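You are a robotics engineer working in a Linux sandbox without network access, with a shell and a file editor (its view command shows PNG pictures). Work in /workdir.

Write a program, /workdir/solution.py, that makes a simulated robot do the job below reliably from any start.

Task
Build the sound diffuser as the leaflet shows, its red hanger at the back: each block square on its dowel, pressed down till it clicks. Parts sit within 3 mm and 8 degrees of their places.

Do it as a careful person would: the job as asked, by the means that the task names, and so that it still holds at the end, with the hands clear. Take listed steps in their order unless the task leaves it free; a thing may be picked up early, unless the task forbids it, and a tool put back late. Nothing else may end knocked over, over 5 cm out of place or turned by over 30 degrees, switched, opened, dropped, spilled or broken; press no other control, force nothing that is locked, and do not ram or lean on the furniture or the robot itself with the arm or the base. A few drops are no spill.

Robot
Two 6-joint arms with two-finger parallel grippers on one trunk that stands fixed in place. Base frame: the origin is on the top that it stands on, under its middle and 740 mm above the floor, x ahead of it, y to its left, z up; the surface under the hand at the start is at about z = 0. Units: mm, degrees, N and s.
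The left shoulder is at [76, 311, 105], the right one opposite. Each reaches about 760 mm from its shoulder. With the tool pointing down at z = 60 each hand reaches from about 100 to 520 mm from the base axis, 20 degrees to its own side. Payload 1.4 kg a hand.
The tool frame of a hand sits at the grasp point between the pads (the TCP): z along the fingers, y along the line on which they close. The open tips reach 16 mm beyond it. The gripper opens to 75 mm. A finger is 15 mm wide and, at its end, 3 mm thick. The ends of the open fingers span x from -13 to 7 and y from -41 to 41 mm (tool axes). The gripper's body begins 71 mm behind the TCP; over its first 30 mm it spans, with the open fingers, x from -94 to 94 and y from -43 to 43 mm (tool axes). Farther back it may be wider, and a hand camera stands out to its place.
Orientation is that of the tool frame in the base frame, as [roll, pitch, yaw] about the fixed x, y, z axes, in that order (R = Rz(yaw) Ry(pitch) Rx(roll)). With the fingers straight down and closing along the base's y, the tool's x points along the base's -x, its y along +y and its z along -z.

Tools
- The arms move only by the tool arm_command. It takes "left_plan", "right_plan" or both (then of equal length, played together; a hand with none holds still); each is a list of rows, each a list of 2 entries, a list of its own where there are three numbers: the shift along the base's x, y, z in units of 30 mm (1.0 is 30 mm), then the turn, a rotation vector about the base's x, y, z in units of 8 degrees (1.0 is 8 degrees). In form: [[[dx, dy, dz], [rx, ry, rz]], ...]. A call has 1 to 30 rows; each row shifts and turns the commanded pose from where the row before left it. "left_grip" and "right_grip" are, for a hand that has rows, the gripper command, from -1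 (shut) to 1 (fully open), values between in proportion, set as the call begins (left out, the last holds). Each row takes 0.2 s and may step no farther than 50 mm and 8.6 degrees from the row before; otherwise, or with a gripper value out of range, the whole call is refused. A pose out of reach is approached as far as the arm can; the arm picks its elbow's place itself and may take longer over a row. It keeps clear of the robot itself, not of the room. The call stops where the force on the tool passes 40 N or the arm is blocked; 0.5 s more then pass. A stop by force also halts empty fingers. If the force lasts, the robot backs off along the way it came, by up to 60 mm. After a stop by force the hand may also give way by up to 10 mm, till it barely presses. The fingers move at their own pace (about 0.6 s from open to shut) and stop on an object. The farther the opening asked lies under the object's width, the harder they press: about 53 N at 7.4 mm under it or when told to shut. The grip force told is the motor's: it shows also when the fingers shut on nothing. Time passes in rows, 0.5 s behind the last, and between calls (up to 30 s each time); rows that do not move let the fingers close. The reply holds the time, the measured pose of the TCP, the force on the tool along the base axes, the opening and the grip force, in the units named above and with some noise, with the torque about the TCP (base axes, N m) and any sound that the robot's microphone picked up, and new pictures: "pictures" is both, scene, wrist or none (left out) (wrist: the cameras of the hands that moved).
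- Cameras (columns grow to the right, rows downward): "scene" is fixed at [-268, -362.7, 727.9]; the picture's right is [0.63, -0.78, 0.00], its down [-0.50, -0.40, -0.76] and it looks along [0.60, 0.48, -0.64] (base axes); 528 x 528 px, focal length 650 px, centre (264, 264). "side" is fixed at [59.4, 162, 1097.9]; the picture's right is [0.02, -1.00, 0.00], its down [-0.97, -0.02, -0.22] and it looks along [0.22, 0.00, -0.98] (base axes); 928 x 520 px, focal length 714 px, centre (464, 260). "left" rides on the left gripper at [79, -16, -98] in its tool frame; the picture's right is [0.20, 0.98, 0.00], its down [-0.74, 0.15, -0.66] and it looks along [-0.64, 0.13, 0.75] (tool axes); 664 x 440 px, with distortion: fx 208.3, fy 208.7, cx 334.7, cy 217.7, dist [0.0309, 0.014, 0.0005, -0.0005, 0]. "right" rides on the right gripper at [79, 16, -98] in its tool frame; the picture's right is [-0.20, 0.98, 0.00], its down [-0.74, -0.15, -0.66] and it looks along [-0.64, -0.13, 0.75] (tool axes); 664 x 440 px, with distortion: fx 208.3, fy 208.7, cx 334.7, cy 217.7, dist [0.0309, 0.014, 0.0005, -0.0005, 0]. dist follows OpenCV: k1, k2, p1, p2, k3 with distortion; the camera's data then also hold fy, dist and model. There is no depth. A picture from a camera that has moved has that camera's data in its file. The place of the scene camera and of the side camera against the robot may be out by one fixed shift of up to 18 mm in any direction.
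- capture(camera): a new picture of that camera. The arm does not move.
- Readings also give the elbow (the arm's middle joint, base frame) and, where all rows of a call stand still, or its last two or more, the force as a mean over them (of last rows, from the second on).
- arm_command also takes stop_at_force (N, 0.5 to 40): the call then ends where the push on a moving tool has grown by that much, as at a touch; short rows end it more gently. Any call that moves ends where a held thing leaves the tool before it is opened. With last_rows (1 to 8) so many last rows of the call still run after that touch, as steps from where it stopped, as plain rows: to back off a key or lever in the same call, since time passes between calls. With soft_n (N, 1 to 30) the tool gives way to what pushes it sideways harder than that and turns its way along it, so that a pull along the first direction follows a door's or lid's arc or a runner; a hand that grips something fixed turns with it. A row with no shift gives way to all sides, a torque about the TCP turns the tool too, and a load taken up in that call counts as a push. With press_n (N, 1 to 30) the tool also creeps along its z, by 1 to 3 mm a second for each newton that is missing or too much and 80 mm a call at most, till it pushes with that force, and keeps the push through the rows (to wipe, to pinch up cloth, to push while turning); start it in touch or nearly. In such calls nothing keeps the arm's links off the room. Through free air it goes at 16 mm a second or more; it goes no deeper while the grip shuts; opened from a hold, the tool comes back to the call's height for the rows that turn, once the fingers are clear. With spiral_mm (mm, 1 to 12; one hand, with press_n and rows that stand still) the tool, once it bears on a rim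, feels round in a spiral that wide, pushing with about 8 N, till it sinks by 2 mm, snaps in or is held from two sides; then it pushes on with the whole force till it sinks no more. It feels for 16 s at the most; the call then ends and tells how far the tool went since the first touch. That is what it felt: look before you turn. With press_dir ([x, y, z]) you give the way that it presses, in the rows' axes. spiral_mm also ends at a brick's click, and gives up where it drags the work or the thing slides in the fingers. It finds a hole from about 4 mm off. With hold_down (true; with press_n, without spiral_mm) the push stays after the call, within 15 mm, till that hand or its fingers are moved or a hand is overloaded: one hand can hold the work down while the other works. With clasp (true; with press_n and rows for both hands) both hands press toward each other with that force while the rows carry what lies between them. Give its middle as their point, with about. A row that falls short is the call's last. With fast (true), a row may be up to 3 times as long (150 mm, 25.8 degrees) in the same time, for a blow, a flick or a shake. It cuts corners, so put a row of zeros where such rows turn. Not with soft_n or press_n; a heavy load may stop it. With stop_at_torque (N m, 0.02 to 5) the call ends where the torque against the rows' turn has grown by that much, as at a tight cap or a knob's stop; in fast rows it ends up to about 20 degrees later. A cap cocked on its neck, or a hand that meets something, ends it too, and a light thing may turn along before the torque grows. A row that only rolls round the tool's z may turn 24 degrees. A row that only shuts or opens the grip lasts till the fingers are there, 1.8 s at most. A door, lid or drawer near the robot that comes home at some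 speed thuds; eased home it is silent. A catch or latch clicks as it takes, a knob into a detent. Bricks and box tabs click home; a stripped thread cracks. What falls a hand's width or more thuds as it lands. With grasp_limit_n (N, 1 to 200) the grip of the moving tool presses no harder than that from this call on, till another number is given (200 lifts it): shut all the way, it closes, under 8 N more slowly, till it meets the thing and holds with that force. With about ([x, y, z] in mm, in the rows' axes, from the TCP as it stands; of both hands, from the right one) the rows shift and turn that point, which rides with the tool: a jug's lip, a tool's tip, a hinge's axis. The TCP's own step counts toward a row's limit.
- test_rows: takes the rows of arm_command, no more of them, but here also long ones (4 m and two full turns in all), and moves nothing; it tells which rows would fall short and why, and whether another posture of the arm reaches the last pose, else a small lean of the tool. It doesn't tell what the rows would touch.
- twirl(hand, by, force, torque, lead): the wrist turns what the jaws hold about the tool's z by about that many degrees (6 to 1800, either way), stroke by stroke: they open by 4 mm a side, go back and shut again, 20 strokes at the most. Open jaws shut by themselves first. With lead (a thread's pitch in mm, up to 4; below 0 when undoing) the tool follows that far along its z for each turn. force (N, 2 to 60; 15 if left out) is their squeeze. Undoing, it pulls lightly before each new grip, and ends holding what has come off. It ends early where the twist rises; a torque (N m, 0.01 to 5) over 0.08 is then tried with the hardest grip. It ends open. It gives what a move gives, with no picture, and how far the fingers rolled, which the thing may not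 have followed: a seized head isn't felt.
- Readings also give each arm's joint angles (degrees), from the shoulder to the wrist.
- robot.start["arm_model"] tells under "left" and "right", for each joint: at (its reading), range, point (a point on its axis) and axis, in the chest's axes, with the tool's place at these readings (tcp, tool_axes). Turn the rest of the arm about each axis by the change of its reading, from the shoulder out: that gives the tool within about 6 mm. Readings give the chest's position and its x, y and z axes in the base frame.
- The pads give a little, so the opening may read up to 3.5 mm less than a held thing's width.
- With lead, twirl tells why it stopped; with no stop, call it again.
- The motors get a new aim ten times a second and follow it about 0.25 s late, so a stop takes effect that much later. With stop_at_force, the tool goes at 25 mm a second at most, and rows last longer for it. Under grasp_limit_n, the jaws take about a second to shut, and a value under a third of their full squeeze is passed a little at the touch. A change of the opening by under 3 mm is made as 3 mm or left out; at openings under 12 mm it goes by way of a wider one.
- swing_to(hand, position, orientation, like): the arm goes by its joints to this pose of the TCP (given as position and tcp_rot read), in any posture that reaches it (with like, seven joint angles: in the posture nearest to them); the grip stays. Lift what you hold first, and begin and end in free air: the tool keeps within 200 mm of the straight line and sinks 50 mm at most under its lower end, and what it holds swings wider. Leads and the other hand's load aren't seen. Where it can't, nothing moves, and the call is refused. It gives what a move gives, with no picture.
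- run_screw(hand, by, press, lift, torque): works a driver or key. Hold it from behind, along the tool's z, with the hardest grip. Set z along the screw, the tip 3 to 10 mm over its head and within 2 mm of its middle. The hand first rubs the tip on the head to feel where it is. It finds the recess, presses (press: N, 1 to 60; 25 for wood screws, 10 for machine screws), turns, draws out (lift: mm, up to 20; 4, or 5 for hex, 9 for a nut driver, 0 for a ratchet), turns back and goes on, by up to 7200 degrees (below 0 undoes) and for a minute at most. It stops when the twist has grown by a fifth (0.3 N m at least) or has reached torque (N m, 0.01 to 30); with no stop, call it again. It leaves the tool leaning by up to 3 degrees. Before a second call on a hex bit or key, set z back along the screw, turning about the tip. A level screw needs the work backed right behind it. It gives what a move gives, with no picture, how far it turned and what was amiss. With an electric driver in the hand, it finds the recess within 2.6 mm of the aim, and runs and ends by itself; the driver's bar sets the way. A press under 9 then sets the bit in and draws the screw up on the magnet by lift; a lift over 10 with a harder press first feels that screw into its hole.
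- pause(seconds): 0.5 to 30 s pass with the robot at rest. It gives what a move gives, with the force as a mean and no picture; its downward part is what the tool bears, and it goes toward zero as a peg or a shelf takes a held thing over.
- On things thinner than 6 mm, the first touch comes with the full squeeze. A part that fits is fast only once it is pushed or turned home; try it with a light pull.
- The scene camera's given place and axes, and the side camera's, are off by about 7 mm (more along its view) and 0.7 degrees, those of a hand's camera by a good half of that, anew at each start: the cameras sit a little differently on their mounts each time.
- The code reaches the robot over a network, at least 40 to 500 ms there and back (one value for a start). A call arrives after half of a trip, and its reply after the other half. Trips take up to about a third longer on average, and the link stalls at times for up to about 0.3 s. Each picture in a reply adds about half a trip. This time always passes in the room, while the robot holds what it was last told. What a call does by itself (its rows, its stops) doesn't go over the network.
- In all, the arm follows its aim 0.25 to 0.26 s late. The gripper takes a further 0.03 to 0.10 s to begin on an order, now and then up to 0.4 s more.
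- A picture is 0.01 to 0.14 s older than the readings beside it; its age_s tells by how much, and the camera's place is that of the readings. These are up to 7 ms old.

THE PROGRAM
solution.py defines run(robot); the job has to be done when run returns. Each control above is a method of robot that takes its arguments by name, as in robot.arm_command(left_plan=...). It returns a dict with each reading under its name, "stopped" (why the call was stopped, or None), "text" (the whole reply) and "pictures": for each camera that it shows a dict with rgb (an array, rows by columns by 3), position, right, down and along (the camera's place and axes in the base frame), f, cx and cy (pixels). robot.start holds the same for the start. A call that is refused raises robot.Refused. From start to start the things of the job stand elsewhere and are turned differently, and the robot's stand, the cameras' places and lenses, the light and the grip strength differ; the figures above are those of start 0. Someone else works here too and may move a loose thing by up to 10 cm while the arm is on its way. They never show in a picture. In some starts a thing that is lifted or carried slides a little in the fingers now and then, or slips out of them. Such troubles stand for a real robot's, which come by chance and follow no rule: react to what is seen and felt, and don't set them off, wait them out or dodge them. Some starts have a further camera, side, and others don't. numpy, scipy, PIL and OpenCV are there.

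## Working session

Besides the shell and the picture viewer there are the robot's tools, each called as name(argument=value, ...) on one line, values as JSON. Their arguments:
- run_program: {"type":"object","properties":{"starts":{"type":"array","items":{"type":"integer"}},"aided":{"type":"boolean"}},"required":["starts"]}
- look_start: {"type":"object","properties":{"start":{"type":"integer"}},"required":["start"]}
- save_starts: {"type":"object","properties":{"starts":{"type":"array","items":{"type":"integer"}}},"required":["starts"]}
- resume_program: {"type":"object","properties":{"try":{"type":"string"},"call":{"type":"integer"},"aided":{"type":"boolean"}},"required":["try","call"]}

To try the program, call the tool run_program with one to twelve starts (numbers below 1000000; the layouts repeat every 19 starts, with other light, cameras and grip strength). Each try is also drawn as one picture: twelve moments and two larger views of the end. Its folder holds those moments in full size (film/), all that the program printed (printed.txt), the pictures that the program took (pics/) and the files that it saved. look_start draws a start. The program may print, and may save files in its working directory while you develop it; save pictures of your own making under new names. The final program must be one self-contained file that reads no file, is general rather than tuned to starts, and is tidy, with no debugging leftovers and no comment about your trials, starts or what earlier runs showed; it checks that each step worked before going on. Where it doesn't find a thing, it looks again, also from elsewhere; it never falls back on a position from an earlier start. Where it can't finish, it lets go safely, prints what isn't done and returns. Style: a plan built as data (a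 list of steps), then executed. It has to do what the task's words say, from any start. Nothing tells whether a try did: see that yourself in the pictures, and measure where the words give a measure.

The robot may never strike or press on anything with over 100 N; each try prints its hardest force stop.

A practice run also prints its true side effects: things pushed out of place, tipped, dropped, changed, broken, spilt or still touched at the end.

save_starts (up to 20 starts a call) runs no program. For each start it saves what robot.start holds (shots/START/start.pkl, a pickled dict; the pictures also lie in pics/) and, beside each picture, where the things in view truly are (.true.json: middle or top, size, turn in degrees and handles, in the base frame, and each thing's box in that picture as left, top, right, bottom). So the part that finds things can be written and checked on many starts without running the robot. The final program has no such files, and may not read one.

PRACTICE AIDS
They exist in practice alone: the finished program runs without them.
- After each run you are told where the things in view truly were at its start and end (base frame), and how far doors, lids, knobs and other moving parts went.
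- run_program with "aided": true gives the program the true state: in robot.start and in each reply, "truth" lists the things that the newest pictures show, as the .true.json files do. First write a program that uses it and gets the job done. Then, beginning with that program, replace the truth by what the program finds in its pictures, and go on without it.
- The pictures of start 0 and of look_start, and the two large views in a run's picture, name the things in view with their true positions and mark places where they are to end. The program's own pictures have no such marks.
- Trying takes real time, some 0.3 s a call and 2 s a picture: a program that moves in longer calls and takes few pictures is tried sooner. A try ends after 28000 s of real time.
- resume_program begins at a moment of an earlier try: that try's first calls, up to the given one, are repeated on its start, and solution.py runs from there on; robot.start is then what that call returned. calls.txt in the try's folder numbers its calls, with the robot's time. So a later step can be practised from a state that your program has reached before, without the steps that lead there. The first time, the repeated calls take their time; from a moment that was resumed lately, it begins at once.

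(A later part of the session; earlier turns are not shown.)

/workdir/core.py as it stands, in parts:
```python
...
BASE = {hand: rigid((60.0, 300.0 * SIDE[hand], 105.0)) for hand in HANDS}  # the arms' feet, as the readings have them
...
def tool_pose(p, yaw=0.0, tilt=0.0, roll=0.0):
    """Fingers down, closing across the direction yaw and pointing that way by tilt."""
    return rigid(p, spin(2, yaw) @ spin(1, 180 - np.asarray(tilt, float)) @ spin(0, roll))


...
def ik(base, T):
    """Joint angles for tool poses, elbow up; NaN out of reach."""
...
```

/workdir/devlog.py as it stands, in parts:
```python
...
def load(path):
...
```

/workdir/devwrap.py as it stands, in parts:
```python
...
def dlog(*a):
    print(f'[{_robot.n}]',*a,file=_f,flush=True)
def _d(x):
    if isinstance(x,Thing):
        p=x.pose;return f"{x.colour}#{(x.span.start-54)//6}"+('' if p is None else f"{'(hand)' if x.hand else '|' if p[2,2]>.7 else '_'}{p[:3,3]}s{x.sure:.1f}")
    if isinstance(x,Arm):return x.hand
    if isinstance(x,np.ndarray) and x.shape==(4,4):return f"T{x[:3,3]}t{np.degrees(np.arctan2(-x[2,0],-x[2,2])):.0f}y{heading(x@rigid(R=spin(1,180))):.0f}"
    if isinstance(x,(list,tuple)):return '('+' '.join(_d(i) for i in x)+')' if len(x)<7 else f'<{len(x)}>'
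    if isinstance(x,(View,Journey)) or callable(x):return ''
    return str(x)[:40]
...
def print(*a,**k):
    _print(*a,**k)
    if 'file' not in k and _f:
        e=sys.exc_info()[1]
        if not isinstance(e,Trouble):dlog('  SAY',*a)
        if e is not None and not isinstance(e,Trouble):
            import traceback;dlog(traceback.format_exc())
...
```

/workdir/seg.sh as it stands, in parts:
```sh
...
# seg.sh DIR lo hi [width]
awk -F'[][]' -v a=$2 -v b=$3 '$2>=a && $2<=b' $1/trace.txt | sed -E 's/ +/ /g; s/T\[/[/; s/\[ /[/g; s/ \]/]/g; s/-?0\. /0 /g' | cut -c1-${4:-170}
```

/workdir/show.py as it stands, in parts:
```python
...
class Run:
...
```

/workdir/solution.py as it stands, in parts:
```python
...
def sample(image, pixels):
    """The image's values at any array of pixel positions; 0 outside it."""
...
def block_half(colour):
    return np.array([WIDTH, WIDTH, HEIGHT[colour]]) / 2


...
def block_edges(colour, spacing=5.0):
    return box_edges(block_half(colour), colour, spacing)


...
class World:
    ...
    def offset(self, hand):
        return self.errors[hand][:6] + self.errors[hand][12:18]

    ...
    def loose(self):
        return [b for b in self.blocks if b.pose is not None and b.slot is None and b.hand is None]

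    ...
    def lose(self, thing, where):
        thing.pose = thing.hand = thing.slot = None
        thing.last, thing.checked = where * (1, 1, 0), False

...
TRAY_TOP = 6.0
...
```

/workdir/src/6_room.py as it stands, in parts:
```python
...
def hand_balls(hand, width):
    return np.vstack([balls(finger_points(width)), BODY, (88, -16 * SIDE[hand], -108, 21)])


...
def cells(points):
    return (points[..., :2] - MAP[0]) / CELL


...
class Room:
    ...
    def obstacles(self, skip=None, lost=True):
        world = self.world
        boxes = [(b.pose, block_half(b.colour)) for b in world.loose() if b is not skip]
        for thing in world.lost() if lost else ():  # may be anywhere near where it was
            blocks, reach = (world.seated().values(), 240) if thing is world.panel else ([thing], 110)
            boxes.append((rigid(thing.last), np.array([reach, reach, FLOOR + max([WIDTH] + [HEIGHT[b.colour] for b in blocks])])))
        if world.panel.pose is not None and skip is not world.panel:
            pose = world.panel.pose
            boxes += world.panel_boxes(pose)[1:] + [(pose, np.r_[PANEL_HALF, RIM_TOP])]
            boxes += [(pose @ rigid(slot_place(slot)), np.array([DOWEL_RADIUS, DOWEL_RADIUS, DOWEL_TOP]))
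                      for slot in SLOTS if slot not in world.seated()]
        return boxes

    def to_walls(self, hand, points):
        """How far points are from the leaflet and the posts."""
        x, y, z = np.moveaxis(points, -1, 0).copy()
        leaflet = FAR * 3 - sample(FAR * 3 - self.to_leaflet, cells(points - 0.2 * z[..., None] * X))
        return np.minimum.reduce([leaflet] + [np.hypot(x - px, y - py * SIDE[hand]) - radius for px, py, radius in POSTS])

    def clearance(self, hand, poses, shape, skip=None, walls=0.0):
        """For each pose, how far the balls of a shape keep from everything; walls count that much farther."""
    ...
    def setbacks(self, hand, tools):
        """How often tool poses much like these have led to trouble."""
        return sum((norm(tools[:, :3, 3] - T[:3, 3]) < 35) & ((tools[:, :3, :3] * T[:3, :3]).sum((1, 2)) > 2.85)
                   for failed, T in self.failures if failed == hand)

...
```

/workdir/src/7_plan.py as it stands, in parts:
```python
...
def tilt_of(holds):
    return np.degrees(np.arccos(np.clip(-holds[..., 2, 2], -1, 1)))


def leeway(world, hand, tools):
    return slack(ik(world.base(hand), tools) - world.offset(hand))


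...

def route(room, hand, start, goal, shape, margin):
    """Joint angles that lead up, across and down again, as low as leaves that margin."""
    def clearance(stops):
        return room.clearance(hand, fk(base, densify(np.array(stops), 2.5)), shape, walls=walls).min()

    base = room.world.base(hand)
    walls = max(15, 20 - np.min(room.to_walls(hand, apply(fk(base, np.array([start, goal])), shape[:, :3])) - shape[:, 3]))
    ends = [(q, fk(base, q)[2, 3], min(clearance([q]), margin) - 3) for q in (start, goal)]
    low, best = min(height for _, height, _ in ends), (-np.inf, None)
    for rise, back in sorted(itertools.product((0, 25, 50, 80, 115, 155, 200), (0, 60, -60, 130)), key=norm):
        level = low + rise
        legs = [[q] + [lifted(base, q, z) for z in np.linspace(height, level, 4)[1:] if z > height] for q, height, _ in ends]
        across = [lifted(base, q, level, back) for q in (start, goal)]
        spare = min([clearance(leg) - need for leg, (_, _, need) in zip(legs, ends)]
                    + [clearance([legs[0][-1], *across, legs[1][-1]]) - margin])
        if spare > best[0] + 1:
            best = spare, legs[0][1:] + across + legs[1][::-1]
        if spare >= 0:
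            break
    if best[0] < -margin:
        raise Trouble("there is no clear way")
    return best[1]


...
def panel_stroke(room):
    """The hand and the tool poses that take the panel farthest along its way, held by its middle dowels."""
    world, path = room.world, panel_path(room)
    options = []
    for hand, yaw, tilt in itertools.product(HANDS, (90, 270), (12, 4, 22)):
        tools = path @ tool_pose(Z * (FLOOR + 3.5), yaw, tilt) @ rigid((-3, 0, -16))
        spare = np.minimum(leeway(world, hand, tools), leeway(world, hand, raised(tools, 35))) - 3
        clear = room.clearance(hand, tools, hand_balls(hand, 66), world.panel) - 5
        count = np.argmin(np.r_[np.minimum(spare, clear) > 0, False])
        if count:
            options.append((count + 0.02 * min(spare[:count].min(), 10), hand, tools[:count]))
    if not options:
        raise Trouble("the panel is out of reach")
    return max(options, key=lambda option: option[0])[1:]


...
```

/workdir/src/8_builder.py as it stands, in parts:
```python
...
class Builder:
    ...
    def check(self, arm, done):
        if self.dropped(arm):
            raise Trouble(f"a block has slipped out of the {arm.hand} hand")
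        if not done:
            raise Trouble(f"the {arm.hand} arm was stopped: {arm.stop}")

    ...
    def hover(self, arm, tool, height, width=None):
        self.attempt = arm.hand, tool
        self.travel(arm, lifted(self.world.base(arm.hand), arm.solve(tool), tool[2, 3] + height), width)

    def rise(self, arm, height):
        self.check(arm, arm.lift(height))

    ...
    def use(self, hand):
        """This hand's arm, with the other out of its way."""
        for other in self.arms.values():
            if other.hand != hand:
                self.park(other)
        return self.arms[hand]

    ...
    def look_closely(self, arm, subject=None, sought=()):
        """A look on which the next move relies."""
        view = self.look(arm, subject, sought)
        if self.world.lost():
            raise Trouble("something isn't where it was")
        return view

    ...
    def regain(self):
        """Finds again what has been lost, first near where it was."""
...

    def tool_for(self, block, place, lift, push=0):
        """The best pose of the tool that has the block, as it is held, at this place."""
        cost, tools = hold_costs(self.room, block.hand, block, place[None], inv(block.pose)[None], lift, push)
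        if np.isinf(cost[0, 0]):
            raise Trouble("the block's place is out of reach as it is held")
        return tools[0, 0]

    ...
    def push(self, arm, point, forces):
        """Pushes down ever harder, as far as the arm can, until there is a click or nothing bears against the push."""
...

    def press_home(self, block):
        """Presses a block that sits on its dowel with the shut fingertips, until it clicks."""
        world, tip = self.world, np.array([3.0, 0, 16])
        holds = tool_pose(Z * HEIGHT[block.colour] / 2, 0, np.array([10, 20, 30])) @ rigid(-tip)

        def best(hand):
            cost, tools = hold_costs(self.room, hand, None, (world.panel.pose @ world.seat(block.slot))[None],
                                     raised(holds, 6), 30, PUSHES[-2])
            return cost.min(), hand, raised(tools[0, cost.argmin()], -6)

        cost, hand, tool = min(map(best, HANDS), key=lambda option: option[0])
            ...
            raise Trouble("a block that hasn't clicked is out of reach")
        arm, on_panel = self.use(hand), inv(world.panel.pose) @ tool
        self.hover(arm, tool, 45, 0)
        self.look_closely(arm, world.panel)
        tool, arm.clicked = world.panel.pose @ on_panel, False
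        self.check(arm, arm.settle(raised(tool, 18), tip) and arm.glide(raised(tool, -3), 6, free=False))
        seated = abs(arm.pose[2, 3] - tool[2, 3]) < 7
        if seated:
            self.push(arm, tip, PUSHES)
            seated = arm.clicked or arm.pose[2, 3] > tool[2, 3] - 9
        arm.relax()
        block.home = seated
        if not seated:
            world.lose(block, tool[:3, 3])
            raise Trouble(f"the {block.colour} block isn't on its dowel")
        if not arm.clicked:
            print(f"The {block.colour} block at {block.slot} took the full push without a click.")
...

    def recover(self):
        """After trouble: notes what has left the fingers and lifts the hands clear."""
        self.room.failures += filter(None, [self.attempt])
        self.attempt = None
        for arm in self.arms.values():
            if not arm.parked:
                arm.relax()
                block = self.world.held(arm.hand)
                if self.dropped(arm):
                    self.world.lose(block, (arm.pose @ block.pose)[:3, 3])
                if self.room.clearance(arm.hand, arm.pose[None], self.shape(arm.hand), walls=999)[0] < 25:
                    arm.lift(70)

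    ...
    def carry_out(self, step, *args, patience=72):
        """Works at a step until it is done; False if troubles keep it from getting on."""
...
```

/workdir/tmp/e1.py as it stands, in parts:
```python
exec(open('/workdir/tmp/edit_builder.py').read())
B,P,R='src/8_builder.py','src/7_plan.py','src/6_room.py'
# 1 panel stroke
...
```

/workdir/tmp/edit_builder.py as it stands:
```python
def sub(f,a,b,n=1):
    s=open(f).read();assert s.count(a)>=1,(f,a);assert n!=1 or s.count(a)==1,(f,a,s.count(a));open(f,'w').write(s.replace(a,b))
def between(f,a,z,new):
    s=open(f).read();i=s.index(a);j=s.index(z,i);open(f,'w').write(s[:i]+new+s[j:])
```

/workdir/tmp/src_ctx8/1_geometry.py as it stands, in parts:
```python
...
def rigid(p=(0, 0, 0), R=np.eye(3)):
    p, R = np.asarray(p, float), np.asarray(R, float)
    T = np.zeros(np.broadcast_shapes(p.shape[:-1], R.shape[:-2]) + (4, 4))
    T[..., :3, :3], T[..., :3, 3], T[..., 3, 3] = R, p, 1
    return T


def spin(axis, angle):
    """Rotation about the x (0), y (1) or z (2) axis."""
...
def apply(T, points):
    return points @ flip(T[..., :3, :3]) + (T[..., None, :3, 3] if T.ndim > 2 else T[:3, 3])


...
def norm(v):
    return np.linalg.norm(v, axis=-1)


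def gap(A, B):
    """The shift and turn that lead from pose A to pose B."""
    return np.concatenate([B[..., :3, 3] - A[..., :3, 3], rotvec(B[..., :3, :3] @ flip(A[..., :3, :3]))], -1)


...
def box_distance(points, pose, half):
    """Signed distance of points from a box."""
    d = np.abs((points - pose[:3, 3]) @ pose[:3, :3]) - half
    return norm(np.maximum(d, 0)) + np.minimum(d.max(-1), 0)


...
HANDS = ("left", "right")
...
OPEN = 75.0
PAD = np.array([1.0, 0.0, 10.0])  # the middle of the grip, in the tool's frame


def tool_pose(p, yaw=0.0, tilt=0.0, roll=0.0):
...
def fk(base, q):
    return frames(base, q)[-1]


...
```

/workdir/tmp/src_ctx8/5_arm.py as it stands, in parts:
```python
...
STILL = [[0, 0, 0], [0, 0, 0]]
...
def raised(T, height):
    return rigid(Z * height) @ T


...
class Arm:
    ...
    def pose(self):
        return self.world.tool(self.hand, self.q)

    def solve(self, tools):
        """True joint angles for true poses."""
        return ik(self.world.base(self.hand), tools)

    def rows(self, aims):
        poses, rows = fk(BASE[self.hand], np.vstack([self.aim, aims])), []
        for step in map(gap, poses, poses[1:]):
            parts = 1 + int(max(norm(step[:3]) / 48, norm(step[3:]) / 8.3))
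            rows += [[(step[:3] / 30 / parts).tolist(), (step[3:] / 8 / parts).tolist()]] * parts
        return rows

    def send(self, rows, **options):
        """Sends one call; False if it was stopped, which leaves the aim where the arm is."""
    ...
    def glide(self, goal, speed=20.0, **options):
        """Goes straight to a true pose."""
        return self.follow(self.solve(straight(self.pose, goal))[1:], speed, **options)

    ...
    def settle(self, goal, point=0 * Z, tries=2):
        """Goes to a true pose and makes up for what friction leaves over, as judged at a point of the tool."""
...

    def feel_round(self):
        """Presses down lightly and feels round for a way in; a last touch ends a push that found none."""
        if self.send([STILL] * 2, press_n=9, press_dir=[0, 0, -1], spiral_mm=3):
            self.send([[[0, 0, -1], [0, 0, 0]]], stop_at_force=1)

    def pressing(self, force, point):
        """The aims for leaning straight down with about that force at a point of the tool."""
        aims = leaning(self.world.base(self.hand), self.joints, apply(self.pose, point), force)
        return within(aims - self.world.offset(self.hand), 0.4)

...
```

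View /workdir/tmp/a.png

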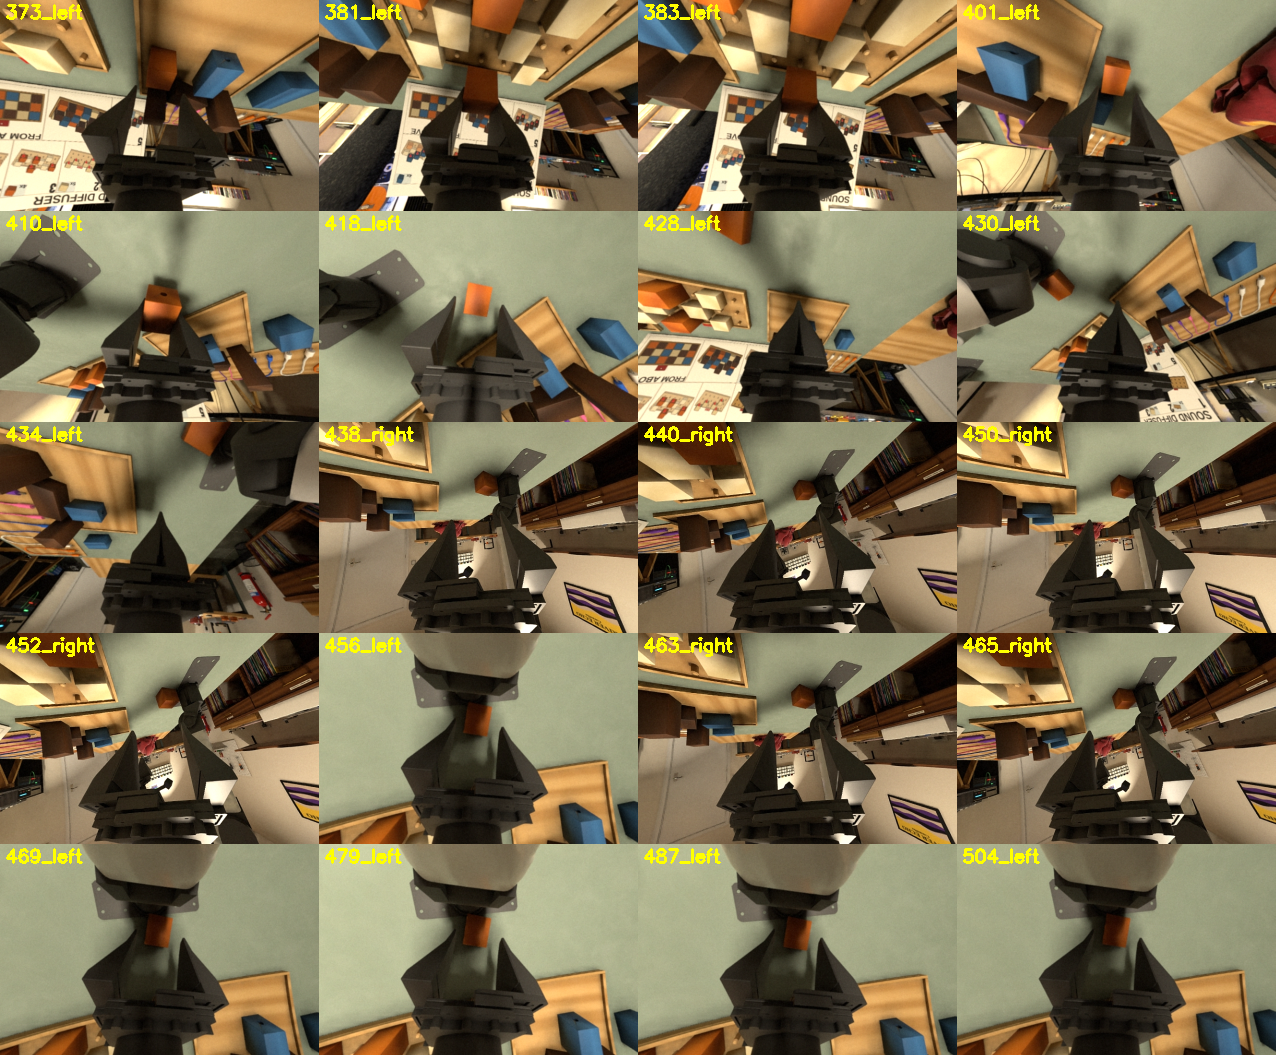

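```bash
cd /workdir; export OMP_NUM_THREADS=1; cat show.py | head -30; cat > t66.py <<'EOF'
from show import *
R=Run('runs/024_start4')
for i in (963,964,965):
    c=R.calls[i];print(i,c[0],[l for l in c[2]['text'].split('\n') if 'reach' in l or 'stopp' in l],c[2]['left_position'],c[2]['left_joint angles'])
n=0
for i,c in enumerate(R.calls):
    if c[0]=='test_rows' and (n<1 or 'short' in c[2]['text'] and n<4):print(i,c[2]['text'][:400]);n+=1
for T in (tool_pose((223.6,227.2,36.8),169,-30),tool_pose((223.6,227.2,86.8),169,-30)):print(ik(BASE['left'],T))
EOF
python3 t66.py; grep -h "out of reach" runs/02[1-4]*/trace.txt | grep -c TROUBLE; grep -l "out of reach" runs/02[1-4]*/trace.txt
```

```text
from dv import *
class Run:
    def __init__(s,f):
        A=load(f+'/log.pkl');s.calls=[x for x in A if x[0]!='note'];s.states={x[1]['n']:x[1]['state'] for x in A if x[0]=='note' and 'n' in x[1]}
    def reading(s,i,h):
        while h+'_position' not in s.calls[i][2]:i-=1
        r=s.calls[i][2];return ik(BASE[h],read_pose(r,h)),r[h+'_gripper_width']
    def world(s,i):
        w=World();e,T=s.states[max(k for k in s.states if k<=i)];w.errors={h:np.r_[v,np.zeros(24-len(v))] for h,v in e.items()}
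        for t,(c,p,h,sl,su) in zip([w.panel]+w.blocks,T):t.pose,t.hand,t.slot,t.sure=p,h,sl,su
        return w
    def view(s,i,w=None):
        n,k,r=s.calls[i];h=k['camera'];first=next(x[2]['pictures'][h] for x in s.calls[1:] if x[0]=='capture' and x[1]['camera']==h)
        v=View(r['pictures'][h],h,*s.reading(i,h),table_tone(tones(first['rgb'])));(w or s.world(i)).place_view(v);return v
    def truth(s,i,name):return [t for t in s.calls[i][2].get('truth',[]) if name in t['name']]
if __name__=='__main__':
    R=Run(sys.argv[1]);ims=[];sc=float(sys.argv[2])
    for a in sys.argv[3:]:
        i=int(a.rstrip('cr'));w=R.world(i) if i>=min(R.states) else R.world(min(R.states));v=R.view(i,w)
        im=cv2.resize(classes(v),None,fx=sc,fy=sc) if a[-1]=='c' else cv2.resize(np.clip(v.image[:,:,::-1]*1.3,0,255).astype('u1'),None,fx=sc,fy=sc) if a[-1]=='r' else overlay(w,v,s=sc,gain=1.3)
        im=im[:int(330*sc)];cv2.putText(im,a,(4,20),0,.7,(255,255,255),2);ims.append(im)
    cv2.imwrite('tmp/a.png',mont(ims,max(1,int(2000//(664*sc)))))
963 arm_command ["left hand out of reach, approached as far as the arm can: row 25 (row 25: the arm would meet the robot's body; short by 19.0 mm and 0.0 degrees)"] [218.3, 227.1, 101.1] [71.4, -29.6, 0.0, 143.4, 75.0, 123.2, -104.3]
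964 arm_command [] [291.9, 161.2, 200.3] [25.7, -7.7, 0.0, 94.4, 77.5, 69.2, -57.7]
965 arm_command [] [289.8, 160.8, 200.4] [26.1, -7.7, 0.0, 94.4, 77.9, 69.3, -57.6]
91 every row is in reach
[-48.1 -63.6  76.5  52.3  17.6 146.8]
[-48.1 -61.6  65.   61.9  17.6 146.8]
22
runs/022_start18/trace.txt
runs/024_start1/trace.txt
runs/024_start4/trace.txt
```

```bash
cd /workdir; cp -r src tmp/src_v25; cat > tmp/e2.py <<'EOF'
exec(open('/workdir/tmp/edit_builder.py').read())
B,P,R,A,G='src/8_builder.py','src/7_plan.py','src/6_room.py','src/5_arm.py','src/1_geometry.py'
sub(G,'''PAD = np.array([1.0, 0.0, 10.0])  # the middle of the grip, in the tool's frame
''','''PAD = np.array([1.0, 0.0, 10.0])  # the middle of the grip, in the tool's frame
TIP = np.array([3.0, 0.0, 16.0])  # the end of the shut fingers
''')
s=open(B).read()
i=s.index('    def press_home');j=s.index('    def recover')
part=s[i:j].replace("world, tip = self.world, np.array([3.0, 0, 16])","world = self.world").replace('-tip)','-TIP)').replace(', tip)',', TIP)').replace('arm, tip,','arm, TIP,')
open(B,'w').write(s[:i]+part+s[j:])
sub(P,'rigid((-3, 0, -16))','rigid(-TIP)')
between(A,'    def feel_round(self):','    def pressing(','''    def bear_down(self, rows, **options):
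        """Presses down lightly through these rows; a last touch ends the push."""
        if self.send(rows, press_dir=[0, 0, -1], **options):
            self.send([[[0, 0, -1], [0, 0, 0]]], stop_at_force=1)

    def feel_round(self):
        self.bear_down([STILL] * 2, press_n=9, spiral_mm=3)

    def wipe(self, shift):
        self.bear_down([STILL] * 4 + [[(shift / 30 / 20).tolist(), [0, 0, 0]]] * 20 + [STILL] * 2, press_n=4)

''')
sub(A,'''    def rows(self, aims):
        poses, rows = fk(BASE[self.hand], np.vstack([self.aim, aims])), []
        for step in map(gap, poses, poses[1:]):
            parts = 1 + int(max(norm(step[:3]) / 48, norm(step[3:]) / 8.3))
''','''    def rows(self, aims, long=False):
        poses, rows = fk(BASE[self.hand], np.vstack([self.aim, aims])), []
        for step in map(gap, poses, poses[1:]):
            parts = 1 if long else 1 + int(max(norm(step[:3]) / 48, norm(step[3:]) / 8.3))
''')
sub(P,'''def route(room,''','''def drag_shifts(room, block, count=6):
    """The shifts along the table that best take a block out of a tight place, and what each costs."""
    shifts = np.concatenate([length * spin(2, np.arange(0, 360, 20)) @ X for length in (50, 100)])
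    outline = apply(block.pose, block_edges(block.colour, 12.0)[:, :3])
    points = outline + np.linspace(0, 1, 9)[:, None, None, None] * shifts[:, None]
    space = np.min([np.maximum(*(room.to_walls(hand, points) for hand in HANDS))]
                   + [box_distance(points, *box) for box in room.obstacles(block)], 0).min(-1)
    ends = block.pose[:3, 3] + shifts
    reach = np.min([norm((ends - BASE[hand][:3, 3])[:, :2]) for hand in HANDS], 0)
    on_table = outline[:, 2].min() < TRAY_TOP / 2
    cost = (6 * np.maximum(np.minimum(space[0], 2) - space.min(0), 0) - np.minimum(space[-1], 50)
            + 0.3 * np.maximum(abs(reach - 320) - 80, 0) + 30 * abs(sample(room.bare, cells(points[-1])).mean(-1) - on_table)
            - 0.5 * np.minimum(sample(room.to_edge, cells(ends)), 70))
    order = np.argsort(cost)[:count]
    return zip(shifts[order], cost[order])


def drags(room, block):
    """Ways to draw a block along with the shut fingertips on its top, the best first:
    each as the hand and its poses at both ends."""
    yaw, tilt, roll = (a.ravel() for a in np.meshgrid(np.arange(0, 360, 20), np.arange(-50, 51, 10), np.arange(-45, 46, 15)))
    top = block.pose[:3, 3] + Z * (block_half(block.colour) / (abs(block.pose[2, :3]) + 1e-6)).min()
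    options = []
    for (shift, cost), hand in itertools.product(drag_shifts(room, block), HANDS):
        starts = tool_pose(top - 6 * shift / norm(shift), yaw, tilt, roll) @ rigid(-TIP)
        tools = rigid(np.array([0 * shift, shift, 30 * Z]))[:, None] @ starts
        spare = leeway(room.world, hand, tools).min(0) - 3
        good = np.nonzero((spare > 0) & (tilt_of(starts) < 56))[0]
        if len(good):
            clear = np.min([room.clearance(hand, T[good], hand_balls(hand, 0), block) for T in tools[:2]], 0)
            total = (cost + 30 * np.exp(-clear / 8) + 10 * np.exp(-spare[good] / 5) + 0.1 * tilt_of(starts[good])
                     + 20 * room.setbacks(hand, starts[good]))
            options += [(c, hand, tools[:2, i]) for c, i in zip(total[clear > -4], good[clear > -4])]
    return [option[1:] for option in sorted(options, key=lambda option: option[0])]


def route(room,''')
sub(B,'''    def tool_for(self''','''    def drag(self, block, hand, tools):
        """Draws a block from under the first of these poses toward the second."""
        world, arm, before = self.world, self.use(hand), block.pose
        self.hover(arm, tools[0], 30, 0)
        self.look_closely(arm, block, [block])
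        tool, shift = rigid(gap(before, block.pose)[:3]) @ tools[0], gap(*tools)[:3]
        self.check(arm, arm.settle(raised(tool, 12), TIP, 1) and arm.glide(raised(tool, -2), 5, free=False))
        world.lose(block, block.pose[:3, 3] + 0.7 * shift)
        arm.wipe(shift)
        self.rise(arm, 45)

    def tool_for(self''')
EOF
python3 tmp/e2.py && bash dev.sh && cat dev.sh && cat >> solution.py <<'EOF'

def _run(robot):
    B=Builder(robot);w=B.world;B.carry_out(Builder.survey)
    arm=B.arms['left'];b=[b for b in w.loose() if b.colour=='orange'][0];keep=b.pose
    for hand,p in (('left',(131,304,20)),('right',(103,3,20)),('left',(165,214,20))):
        b.pose=rigid(p,spin(2,160)@spin(1,90));t=time.process_time();opts=drags(B.room,b);dlog('VIRTUAL',p,len(opts),time.process_time()-t)
        tried=[]
        for h,T in opts:
            if any(h==g and (T[0,:3,:3]*U[0,:3,:3]).sum()>2.85 for g,U in tried):continue
            tried.append((h,T));a=B.arms[h];q=a.solve(np.array([raised(T[0],30),*T]))-w.offset(h)
            r=robot.test_rows(**{h+'_plan':a.rows(q,True)})
            dlog('  ',h,_d(T[0]),'roll',round(np.degrees(np.arcsin(T[0,2,1]))),gap(*T)[:2],'q',q[1].round(),'clear',B.room.clearance(h,T,hand_balls(h,0),b),r['text'][:330])
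            if len(tried)>=12:break
    b.pose=keep
    lying=[b for b in w.loose() if abs(b.pose[2,2])<.5]+[b for b in w.loose() if b.colour=='cream'][:2]
    for b in lying:
        try:
            p=b.pose;h,T=drags(B.room,b)[0];dlog('DRAG',_d(b),h,_d(T[0]),'roll',round(np.degrees(np.arcsin(T[0,2,1]))),gap(*T)[:2])
            B.drag(b,h,T);B.regain();dlog('  MOVED',gap(p,b.pose))
        except Trouble as e:B.recover();B.regain()
    B.carry_out(Builder.finish,False)
EOF
export OMP_NUM_THREADS=1; python3 - <<'EOF'
from dv import *
S=pickle.load(open('tmp/stuck.pkl','rb'))
for d,room in S.items():
    w=room.world
    b=[b for b in w.loose() if b.colour==('blue' if d=='023_start3' else 'brown') and b.pose[1,3]<500][0]
    t=time.time();o=drags(room,b);print(d,b.pose[:3,3],'panel',w.panel.pose[:2,3],len(o),round(time.time()-t,1),[(s[:2].round().tolist(),round(c)) for s,c in drag_shifts(room,b)])
    for h,T in o[:2]:print('   ',h,gap(*T)[:2],'tilt',tilt_of(T[0]).round(),T[0,:3,2].round(2).tolist(),room.clearance(h,T,hand_balls(h,0),b))
EOF
```

```text
cd /workdir && python3 build.py && (echo 'import os;os.environ["OMP_NUM_THREADS"]=os.environ["OPENBLAS_NUM_THREADS"]="1"'; cat core.py devwrap.py) > solution.py && python3 -c "import solution"
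023_start1 [429.9 291.   19.8] panel [328.7 210.1] 320 0.4 [([9.0, 49.0], -18), ([-9.0, 49.0], -14), ([9.0, -49.0], -9), ([-9.0, -49.0], -5), ([-17.0, 98.0], 23), ([17.0, 98.0], 24)]
    left [-8.7 49.2] tilt 0.0 [-0.0, 0.0, -1.0] [8.2 9.9]
    left [ 8.7 49.2] tilt 18.0 [0.28, 0.12, -0.95] [5.2 4.8]
023_start3 [309.7 123.7  78.1] panel [330.  191.2] 3101 0.3 [([-47.0, 17.0], -20), ([-100.0, 0.0], -7), ([-94.0, 34.0], -5), ([-50.0, 0.0], -1), ([50.0, -87.0], 11), ([77.0, -64.0], 22)]
    left [-47.   17.1] tilt 10.0 [0.16, -0.06, -0.98] [28.6 36. ]
    left [-47.   17.1] tilt 10.0 [0.13, -0.11, -0.98] [27.8 35.7]
023_start10 [ 523.7 -140.5   19.9] panel [223.6 105.6] 1259 0.2 [([-17.0, -98.0], -62), ([17.0, -98.0], -60), ([-50.0, -87.0], -59), ([-100.0, 0.0], -55), ([-94.0, -34.0], -55), ([-77.0, -64.0], -55)]
    right [ 17.4 -98.5] tilt 46.0 [0.36, 0.62, -0.7] [ 2.5 37. ]
    right [-17.4 -98.5] tilt 48.0 [0.27, 0.7, -0.66] [ 1.5 30.7]
023_start12 [165.6 214.4  19.6] panel [330.6 156.1] 920 0.3 [([-17.0, -98.0], -74), ([-50.0, -87.0], -67), ([-9.0, -49.0], -63), ([17.0, -98.0], -61), ([9.0, -49.0], -56), ([-77.0, -64.0], -54)]
    left [-17.4 -98.5] tilt 0.0 [0.0, 0.0, -1.0] [24.5 26.1]
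    left [-17.4 -98.5] tilt 10.0 [-0.03, -0.17, -0.98] [21.9 24.6]
```

run_program(starts=[0,7], aided=true)

```text
start 0: the program ran to its end; ended at 361 s after 161 calls; force stops 0; side effects: none; picture: runs/026_start0/film.png
truly, at the start (base frame, mm): diffuser panel middle [294.0, 184.0, 14.0], turned -90.0 degrees; brown diffuser block middle [439.0, 539.0, 51.0], turned -88.0 degrees; brown diffuser block middle [450.0, -12.0, 51.0], turned -82.0 degrees; brown diffuser block middle [439.0, 465.0, 51.0], turned -86.0 degrees; brown diffuser block middle [453.0, -86.0, 51.0], turned -92.0 degrees; brown diffuser block middle [439.0, 391.0, 51.0], turned -93.0 degrees; blue diffuser block middle [428.0, -252.0, 20.0], turned 0.0 degrees; blue diffuser block middle [391.0, 628.0, 20.0], turned -3.0 degrees; blue diffuser block middle [376.0, -15.0, 41.0], turned -83.0 degrees; blue diffuser block middle [365.0, 465.0, 41.0], turned -86.0 degrees; orange diffuser block middle [379.0, -89.0, 31.0], turned -88.0 degrees; orange diffuser block middle [375.0, 397.0, 26.0], turned 7.0 degrees; orange diffuser block middle [382.0, -163.0, 31.0], turned -91.0 degrees; orange diffuser block middle [278.0, 620.0, 20.0], turned 133.0 degrees; cream diffuser block middle [302.0, -18.0, 21.0], turned -89.0 degrees; cream diffuser block middle [291.0, 465.0, 21.0], turned -90.0 degrees
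truly, at the end (base frame, mm): diffuser panel middle [294.0, 184.0, 14.0], turned -90.0 degrees; brown diffuser block middle [439.0, 539.0, 51.0], turned -88.0 degrees; brown diffuser block middle [450.0, -13.0, 51.0], turned -82.0 degrees; brown diffuser block middle [439.0, 465.0, 51.0], turned -86.0 degrees; brown diffuser block middle [453.0, -87.0, 51.0], turned -92.0 degrees; brown diffuser block middle [439.0, 391.0, 51.0], turned -93.0 degrees; blue diffuser block middle [429.0, -254.0, 20.0], turned -4.0 degrees; blue diffuser block middle [389.0, 629.0, 20.0], turned 4.0 degrees; blue diffuser block middle [376.0, -15.0, 41.0], turned -83.0 degrees; blue diffuser block middle [365.0, 465.0, 41.0], turned -86.0 degrees; orange diffuser block middle [379.0, -89.0, 31.0], turned -88.0 degrees; orange diffuser block middle [372.0, 406.0, 26.0], turned -17.0 degrees; orange diffuser block middle [382.0, -163.0, 31.0], turned -91.0 degrees; orange diffuser block middle [271.0, 625.0, 20.0], turned 133.0 degrees; cream diffuser block middle [302.0, -18.0, 21.0], turned -89.0 degrees; cream diffuser block middle [291.0, 465.0, 21.0], turned -90.0 degrees
calls 161 cpu 25 seated 0 home 0 heading -90.9

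start 7: the program ran to its end; ended at 445 s after 210 calls; force stops 0; side effects: none; picture: runs/026_start7/film.png
truly, at the start (base frame, mm): diffuser panel middle [288.0, 189.0, 14.0], turned 30.0 degrees; brown diffuser block middle [439.0, 539.0, 51.0], turned -88.0 degrees; brown diffuser block middle [439.0, -31.0, 51.0], turned -84.0 degrees; brown diffuser block middle [437.0, 462.0, 26.0], turned -89.0 degrees; brown diffuser block middle [439.0, -105.0, 51.0], turned -94.0 degrees; brown diffuser block middle [439.0, 391.0, 51.0], turned -93.0 degrees; blue diffuser block middle [410.0, -174.0, 26.0], turned 13.0 degrees; blue diffuser block middle [390.0, 628.0, 20.0], turned -174.0 degrees; blue diffuser block middle [348.0, -27.0, 26.0], turned 163.0 degrees; blue diffuser block middle [369.0, 483.0, 26.0], turned -5.0 degrees; orange diffuser block middle [365.0, -105.0, 31.0], turned -90.0 degrees; orange diffuser block middle [365.0, 391.0, 31.0], turned -93.0 degrees; orange diffuser block middle [284.0, -251.0, 20.0], turned -169.0 degrees; orange diffuser block middle [304.0, 624.0, 20.0], turned 15.0 degrees; cream diffuser block middle [291.0, -31.0, 21.0], turned -91.0 degrees; cream diffuser block middle [291.0, 465.0, 21.0], turned -90.0 degrees
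truly, at the end (base frame, mm): diffuser panel middle [288.0, 189.0, 14.0], turned 30.0 degrees; brown diffuser block middle [439.0, 539.0, 51.0], turned -88.0 degrees; brown diffuser block middle [439.0, -31.0, 51.0], turned -84.0 degrees; brown diffuser block middle [437.0, 462.0, 26.0], turned -8.0 degrees; brown diffuser block middle [439.0, -105.0, 51.0], turned -94.0 degrees; brown diffuser block middle [439.0, 391.0, 51.0], turned -93.0 degrees; blue diffuser block middle [425.0, -185.0, 26.0], turned 29.0 degrees; blue diffuser block middle [392.0, 628.0, 20.0], turned -169.0 degrees; blue diffuser block middle [364.0, -20.0, 26.0], turned 32.0 degrees; blue diffuser block middle [312.0, 536.0, 26.0], turned -6.0 degrees; orange diffuser block middle [365.0, -105.0, 31.0], turned -90.0 degrees; orange diffuser block middle [365.0, 391.0, 31.0], turned -93.0 degrees; orange diffuser block middle [299.0, -322.0, 20.0], turned -168.0 degrees; orange diffuser block middle [224.0, 661.0, 20.0], turned 15.0 degrees; cream diffuser block middle [291.0, -31.0, 21.0], turned -91.0 degrees; cream diffuser block middle [302.0, 465.0, 21.0], turned -91.0 degrees
calls 210 cpu 33 seated 0 home 0 heading 29.9
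```

```bash
cd /workdir; for s in 0 7; do grep -E "DRAG|MOVED|SPIRAL|RESYNC|TROUBLE" runs/026_start$s/trace.txt | sed -E 's/ +/ /g' | cut -c1-150; done; grep -A13 VIRTUAL runs/026_start7/trace.txt | sed -E 's/ +/ /g; s/the left hand would fall short//' | cut -c1-250 | head -42
```

```text
[72] DRAG blue#0_[ 420.5 -256.1 19.8]s6.0 right T[ 421. -253.1 55.8]t0y-100 roll 0 [ -8.7 -49.2]
[77] !! SPIRAL dz 1.5 [1.2, -0.2, 4.1] None []
[78] !! RESYNC dz -0.7 [-0.7, -0.6, 3.2] stopped in row 1 (right hand): the force on the tool changed by as much as was asked; the commanded pose now 
[86] MOVED [ 0.3 -2.3 0.2 0.2 0.1 -4.3]
[86] DRAG blue#4_[395.1 631.2 18.5]s4.2 left T[393.2 624.8 53.9]t0y140 roll -15 [-50. 86.6]
[92] !! SPIRAL dz -38.5 [-0.9, -2.7, 2.7] None []
[93] !! RESYNC dz 0.7 [-0.8, -0.6, 2.1] stopped in row 1 (left hand): the force on the tool changed by as much as was asked; the commanded pose now li
[101] MOVED [-2.7 -0.7 1.6 -0.4 0.4 7.4]
[101] DRAG orange#6_[279.4 622.7 20.1]s3.0 left T[282.2 621.7 56.2]t0y160 roll 0 [-94. 34.2]
[106] !! SPIRAL dz -28.1 [0.8, 0.7, 0.9] None []
[107] !! RESYNC dz -10.8 [-0.5, 0.8, 3.9] stopped in row 1 (left hand): the force on the tool changed by as much as was asked; the commanded pose now 
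[115] MOVED [-5.1 5.6 -0.4 -1. -0.3 -0.7]
[115] DRAG orange#17_[375.7 396.5 26.2]s6.0 left T[371.1 398.7 61.6]t0y-80 roll 15 [ 8.7 -49.2]
[121] !! SPIRAL dz -3.8 [0.4, 0.4, 2.4] None []
[122] !! RESYNC dz -6.6 [-0.3, 0.4, -1.4] stopped in row 1 (left hand): the force on the tool changed by as much as was asked; the commanded pose now 
[130] MOVED [-3. 9.4 -0. 0.1 0.3 2.1]
[130] DRAG cream#1|[ 273.1 -252.4 15.1]s6.0 right T[ 273. -246.2 46.1]t0y20 roll 0 [ 50. -86.6]
[137] !! SPIRAL dz -15.6 [0.2, 0.7, -0.3] None []
[138] !! RESYNC dz -14.2 [1.4, 0.7, 3.9] stopped in row 1 (right hand): the force on the tool changed by as much as was asked; the commanded pose now 
[146] MOVED [ -5.6 -20.4 -0.1 0.4 -0.2 25.8]
[146] DRAG cream#5|[ 314.1 -112.3 21.1]s6.0 right T[ 315.6 -104.5 52.1]t0y120 roll 0 [-25. -43.3]
[151] !! SPIRAL dz 0.8 [1.4, 3.5, 3.9] None []
[152] !! RESYNC dz 0.1 [-0.8, 1.1, 1.2] stopped in row 1 (right hand): the force on the tool changed by as much as was asked; the commanded pose now l
[160] MOVED [-1.9 -1.8 0. -0.3 0.2 1.9]
[72] DRAG blue#0_[392. 633.7 17.6]s0.3 left T[389.9 629. 53. ]t0y120 roll -15 [-50. 86.6]
[78] !! SPIRAL dz -39.5 [-1.6, -0.9, 1.0] None []
[79] !! RESYNC dz 1.9 [-0.5, -2.6, -0.7] stopped in row 1 (left hand): the force on the tool changed by as much as was asked; the commanded pose now l
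[87] MOVED [-0.7 -2.3 2.5 -0.7 0.2 3.5]
[87] DRAG blue#4_[369.5 484.3 25.7]s6.0 left T[372.6 483. 61.7]t0y120 roll 0 [-76.6 64.3]
[92] !! SPIRAL dz 1.2 [2.3, -0.4, 4.7] None []
[93] !! RESYNC dz 0.2 [-1.2, 0.1, 3.0] stopped in row 1 (left hand): the force on the tool changed by as much as was asked; the commanded pose now lie
[101] MOVED [-58.6 54.9 -0. -2.5 -0.9 178.1]
[101] DRAG blue#9_[ 410.7 -175.1 25.1]s6.0 right T[ 406.6 -174.2 61.1]t0y-80 roll 0 [ 38.3 -32.1]
[107] !! SPIRAL dz -0.1 [-4.3, 1.3, 5.5] None []
[108] !! RESYNC dz 0.9 [-0.5, 0.1, 1.7] stopped in row 1 (right hand): the force on the tool changed by as much as was asked; the commanded pose now l
[116] MOVED [ 14.7 -10.9 0.8 0.1 -0.1 0.4]
[116] DRAG blue#14_[346.9 -27.3 26.2]s0.0 left T[339.8 -32. 62. ]t10y-100 roll 15 [50. 86.6]
[122] !! SPIRAL dz -23.8 [1.1, -0.7, 0.3] None []
[123] !! RESYNC dz -20.3 [-0.4, 0.0, 0.5] None []
[131] MOVED [16.3 7.3 -0. 0.3 -0.2 5.1]
[131] DRAG orange#15_[ 283.3 -253.3 19.8]s0.0 right T[ 283.8 -244.8 55.8]t0y60 roll 0 [ 17.4 -98.5]
[138] !! SPIRAL dz 0.9 [-0.8, 3.0, 5.8] None []
[139] !! RESYNC dz -0.0 [-0.1, 1.1, 4.0] stopped in row 1 (right hand): the force on the tool changed by as much as was asked; the commanded pose now 
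[147] MOVED [ 15.1 -71.3 -0. 0.6 0.5 1.2]
[147] DRAG brown#16_[437.5 464.5 25.5]s0.0 left T[440.6 463.4 61.6]t20y-20 roll 0 [-47. 17.1]
[154] !! SPIRAL dz -4.5 [0.6, -0.4, 0.6] None []
[155] !! RESYNC dz -23.3 [-1.3, -1.0, -0.4] stopped in row 1 (left hand): the force on the tool changed by as much as was asked; the commanded pose no
[163] MOVED [ 1. -0.1 -0.9 4.1 -0.6 -179.9]
[163] DRAG orange#17_[302.9 628. 20.3]s6.0 left T[310.9 624. 56.3]t0y-40 roll 0 [-94. 34.2]
[168] !! SPIRAL dz 0.7 [3.0, 0.5, 5.1] None []
[169] !! RESYNC dz 0.1 [-1.0, -1.7, 1.0] stopped in row 1 (left hand): the force on the tool changed by as much as was asked; the commanded pose now l
[176] MOVED [-81.3 36. -0.3 -1.1 0.7 0. ]
[176] DRAG cream#1|[ 290.3 -180.1 20.8]s6.0 right T[ 285.8 -172.3 51.8]t0y120 roll 0 [ 25. -43.3]
[184] !! SPIRAL dz 0.1 [-1.1, 0.7, 5.8] None []
[185] !! RESYNC dz 0.2 [-1.1, 0.5, 3.7] stopped in row 1 (right hand): the force on the tool changed by as much as was asked; the commanded pose now l
[193] MOVED [ 13. -15.1 0.1 0.1 -0.1 -4.7]
[193] DRAG cream#5|[290.2 467.1 21. ]s6.0 left T[284.8 470.1 52. ]t0y80 roll 0 [50. 0.]
[200] !! SPIRAL dz 0.2 [-2.0, -1.3, 4.2] None []
[201] !! RESYNC dz 0.4 [0.8, -0.2, 4.1] stopped in row 1 (left hand): the force on the tool changed by as much as was asked; the commanded pose now li
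[209] MOVED [11.2 0.5 -0. 0.4 0.5 -0.9]
[36] VIRTUAL (131, 304, 20) 394 0.2643682209999998
[37] left T[133.9 308.3 51.9]t-31y80 roll 13 [50. 86.6] q [ 42. -2. 50. 74. -5. -38.] clear [ 4.6 21.4] left hand would fall short: row 1, 2 (row 1: the arm would meet the robot's body; short by 36.0 mm and 10.0 degrees; another posture of the arm re
[38] left T[135.6 303.8 53.5]t-21y60 roll 14 [50. 86.6] q [ 24. -10. 50. 74. 1. -39.] clear [ 3.4 24. ] left hand would fall short: row 1, 2 (row 1: the arm would meet the robot's body; short by 26.0 mm and 5.0 degrees; another posture of the arm rea
[39] left T[135. 299.3 54.7]t-10y40 roll 15 [50. 86.6] q [ 6. -19. 52. 73. 7. -39.] clear [ 2.5 19.1] left hand would fall short: row 1, 2 (row 1: the arm would meet the robot's body; short by 14.0 mm and 2.0 degrees; another posture of the arm reach
[40] left T[139.1 298.4 51.9]t-31y20 roll 13 [50. 86.6] q [ 0. 2. 46. 74. 5. -22.] clear [3.3 4.2] every row is in reach
[41] left T[134.2 288. 50.5]t-34y-100 roll -26 [50. 86.6] q [-45. 4. 49. 76. 4. 40.] clear [ 4.8 28.6] left hand would fall short: row 1, 2, 3 (row 1: the arm would meet the robot's body; short by 59.0 mm and 33.0 degrees; another posture of the arm 
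[42] left T[137.7 290.3 49.9]t-41y-60 roll -11 [50. 86.6] q [-30. 10. 46. 75. 5. 17.] clear [ 3.8 21.6] left hand would fall short: row 1, 2, 3 (row 1: the arm would meet the robot's body; short by 48.0 mm and 20.0 degrees; another posture of the arm
[43] left T[137.2 292.7 52. ]t-23y-80 roll -28 [50. 86.6] q [-25. -0. 48. 77. -2. 45.] clear [ 4.8 36.9] left hand would fall short: row 1, 2, 3 (row 1: the arm would meet the robot's body; short by 57.0 mm and 28.0 degrees; another posture of the ar
[44] left T[137.6 306.9 50.3]t-40y40 roll 0 [50. 86.6] q [ 29. 9. 45. 74. -7. -14.] clear [3.2 3.7] left hand would fall short: row 1 (row 1: the arm would meet the robot's body; short by 8.0 mm and 2.0 degrees; another posture of the arm reaches the
[45] left T[137.5 290.8 50.5]t-34y-0 roll 26 [50. 86.6] q [-26. 7. 46. 75. 15. -29.] clear [ 3. 13.6] left hand would fall short: row 3 (row 3: the arm would meet the robot's body; short by 68.0 mm and 0.0 degrees; another posture of the arm reaches 
[46] left T[138.9 300.1 52. ]t-23y-40 roll -28 [50. 86.6] q [ 2. 2. 46. 76. -10. 35.] clear [ 3.1 12.6] left hand would fall short: row 1 (row 1: the arm would meet the robot's body; short by 18.0 mm and 7.0 degrees; another posture of the arm reache
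[47] left T[137.6 298.2 53.1]t-12y-60 roll -29 [50. 86.6] q [-5. -6. 48. 77. -9. 49.] clear [ 3.4 36. ] left hand would fall short: row 1, 2, 3 (row 1: the arm would meet the robot's body; short by 46.0 mm and 20.0 degrees; another posture of the arm
[48] left T[141.6 302.4 50.5]t-34y-20 roll -26 [17.4 98.5] q [ 12. 10. 43. 76. -11. 23.] clear [5.5 7.7] left hand would fall short: row 2 (row 2: the arm would meet the robot's body; short by 12.0 mm and 0.0 degrees; another posture of the arm reach
[48] VIRTUAL (103, 3, 20) 954 0.3524176439999991
[49] left T[106.4 7.7 54.2]t12y-80 roll -29 [ 76.6 -64.3] q [-67. 12. 21. 53. -32. 10.] clear [15.6 37.7] every row is in reach
[50] right T[106.4 6. 54.2]t12y80 roll 29 [ 76.6 -64.3] q [ 65. 16. 17. 56. 35. -15.] clear [15. 37.7] every row is in reach
[51] left T[106.8 8.3 53.9]t0y-60 roll -30 [ 76.6 -64.3] q [-65. 12. 23. 51. -30. -11.] clear [14.2 38.5] every row is in reach
[52] right T[106.6 6.4 54. ]t23y100 roll 28 [ 76.6 -64.3] q [ 65. 18. 15. 61. 39. -39.] clear [15.7 36.9] every row is in reach
[53] right T[106.8 5.5 53.9]t0y60 roll 30 [ 76.6 -64.3] q [63. 16. 19. 54. 34. 5.] clear [13.7 38.5] every row is in reach
[54] left T[106.6 7.4 54. ]t23y-100 roll -28 [ 76.6 -64.3] q [-67. 14. 19. 57. -36. 33.] clear [15.2 36.9] every row is in reach
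[55] left T[107.7 9.5 53.1]t-12y-40 roll -29 [ 76.6 -64.3] q [-61. 11. 27. 48. -32. -30.] clear [13.5 29.8] every row is in reach
[56] right T[107.3 4.8 53.5]t-21y-40 roll -14 [ 76.6 -64.3] q [59. 16. 21. 66. 26. 96.] clear [13.4 23.9] every row is in reach
[57] left T[105.1 14.8 52.5]t44y-80 roll -23 [ 76.6 -64.3] q [-62. -11. 50. 19. -41. 12.] clear [15.7 29.7] left hand would fall short: row 1, 2, 3 (row 1: the arm would meet the robot's body; short by 232.0 mm and 62.0 degrees; another posture of th
[58] right T[105.1 -1. 52.5]t44y80 roll 23 [ 76.6 -64.3] q [ 60. -6. 47. 21. 45. -18.] clear [15. 35.6] right hand would fall short: row 1, 2, 3 (row 1: the arm would meet the robot's body; short by 230.0 mm and 60.0 degrees; another posture of the a
[59] left T[107.7 13.4 51.7]t27y-60 roll -42 [ 76.6 -64.3] q [-57. 1. 42. 28. -46. -2.] clear [14.4 36.3] every row is in reach
[60] right T[107.7 0.3 51.7]t27y60 roll 42 [ 76.6 -64.3] q [56. 5. 39. 31. 50. -3.] clear [13.9 36.3] every row is in reach
[60] VIRTUAL (165, 214, 20) 1312 0.3844290189999988
[61] left T[164.3 210.7 56. ]t0y40 roll 0 [50. 86.6] q [-23. -28. 52. 65. -0. -69.] clear [27.8 39.6] every row is in reach
[62] left T[160.5 206.2 56. ]t0y-120 roll 0 [50. 86.6] q [-60. -28. 52. 64. -0. 54.] clear [26.9 26. ] left hand would fall short: row 3 (row 3: the arm would meet the robot's body; short by 94.0 mm and 1.0 degrees; another posture of the arm reaches
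[63] left T[162. 208.6 56.3]t10y-100 roll 0 [50. 86.6] q [-47. -32. 53. 62. -8. 47.] clear [24.6 39.1] left hand would fall short: row 3 (row 3: the arm would meet the robot's body; short by 77.0 mm and 1.0 degrees; another posture of the arm reaches
[64] left T[167.4 210.8 55.2]t-10y20 roll 0 [50. 86.6] q [-20. -15. 47. 65. -7. -45.] clear [27.2 26.2] every row is in reach
[65] left T[164.9 213.8 55.2]t-10y60 roll 0 [50. 86.6] q [ -8. -28. 55. 66. -9. -74.] clear [26.6 39.1] every row is in reach
[66] left T[166.6 206.6 55.5]t0y-80 roll -15 [50. 86.6] q [-40. -11. 43. 67. -12. 36.] clear [22.7 39.2] every row is in reach
[67] left T[163.7 205. 55.7]t10y20 roll 15 [50. 86.6] q [-45. -16. 45. 69. 15. -73.] clear [27.9 29.4] every row is in reach
[68] left T[160.6 200.6 54. ]t-20y-100 roll 0 [50. 86.6] q [-68. -5. 43. 67. 10. 25.] clear [24.5 38.3] every row is in reach
[69] left T[170.3 208.8 54. ]t-20y0 roll 0 [50. 86.6] q [-23. -1. 40. 69. -8. -28.] clear [25.7 35.4] every row is in reach
[70] left T[167.1 213.6 54.7]t-10y80 roll 15 [50. 86.6] q [ -7. -18. 51. 71. -9. -90.] clear [26.5 38.4] every row is in reach
[71] left T[165.5 217.2 53.5]t-21y40 roll -14 [50. 86.6] q [ 6. -22. 57. 62. -24. -41.] clear [18.1 23.9] left hand would fall short: row 2, 3 (row 2: the arm would meet the robot's body; short by 27.0 mm and 0.0 degrees; another posture of the arm r
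[72] right T[165.6 199.1 52.5]t44y60 roll 23 [50. 86.6] q [68. 28. 8. 11. 28. 9.] clear [23.9 25.6] every row is in reach
[72] DRAG blue#0_[392. 633.7 17.6]s0.3 left T[389.9 629. 53. ]t0y120 roll -15 [-50. 86.6]
```

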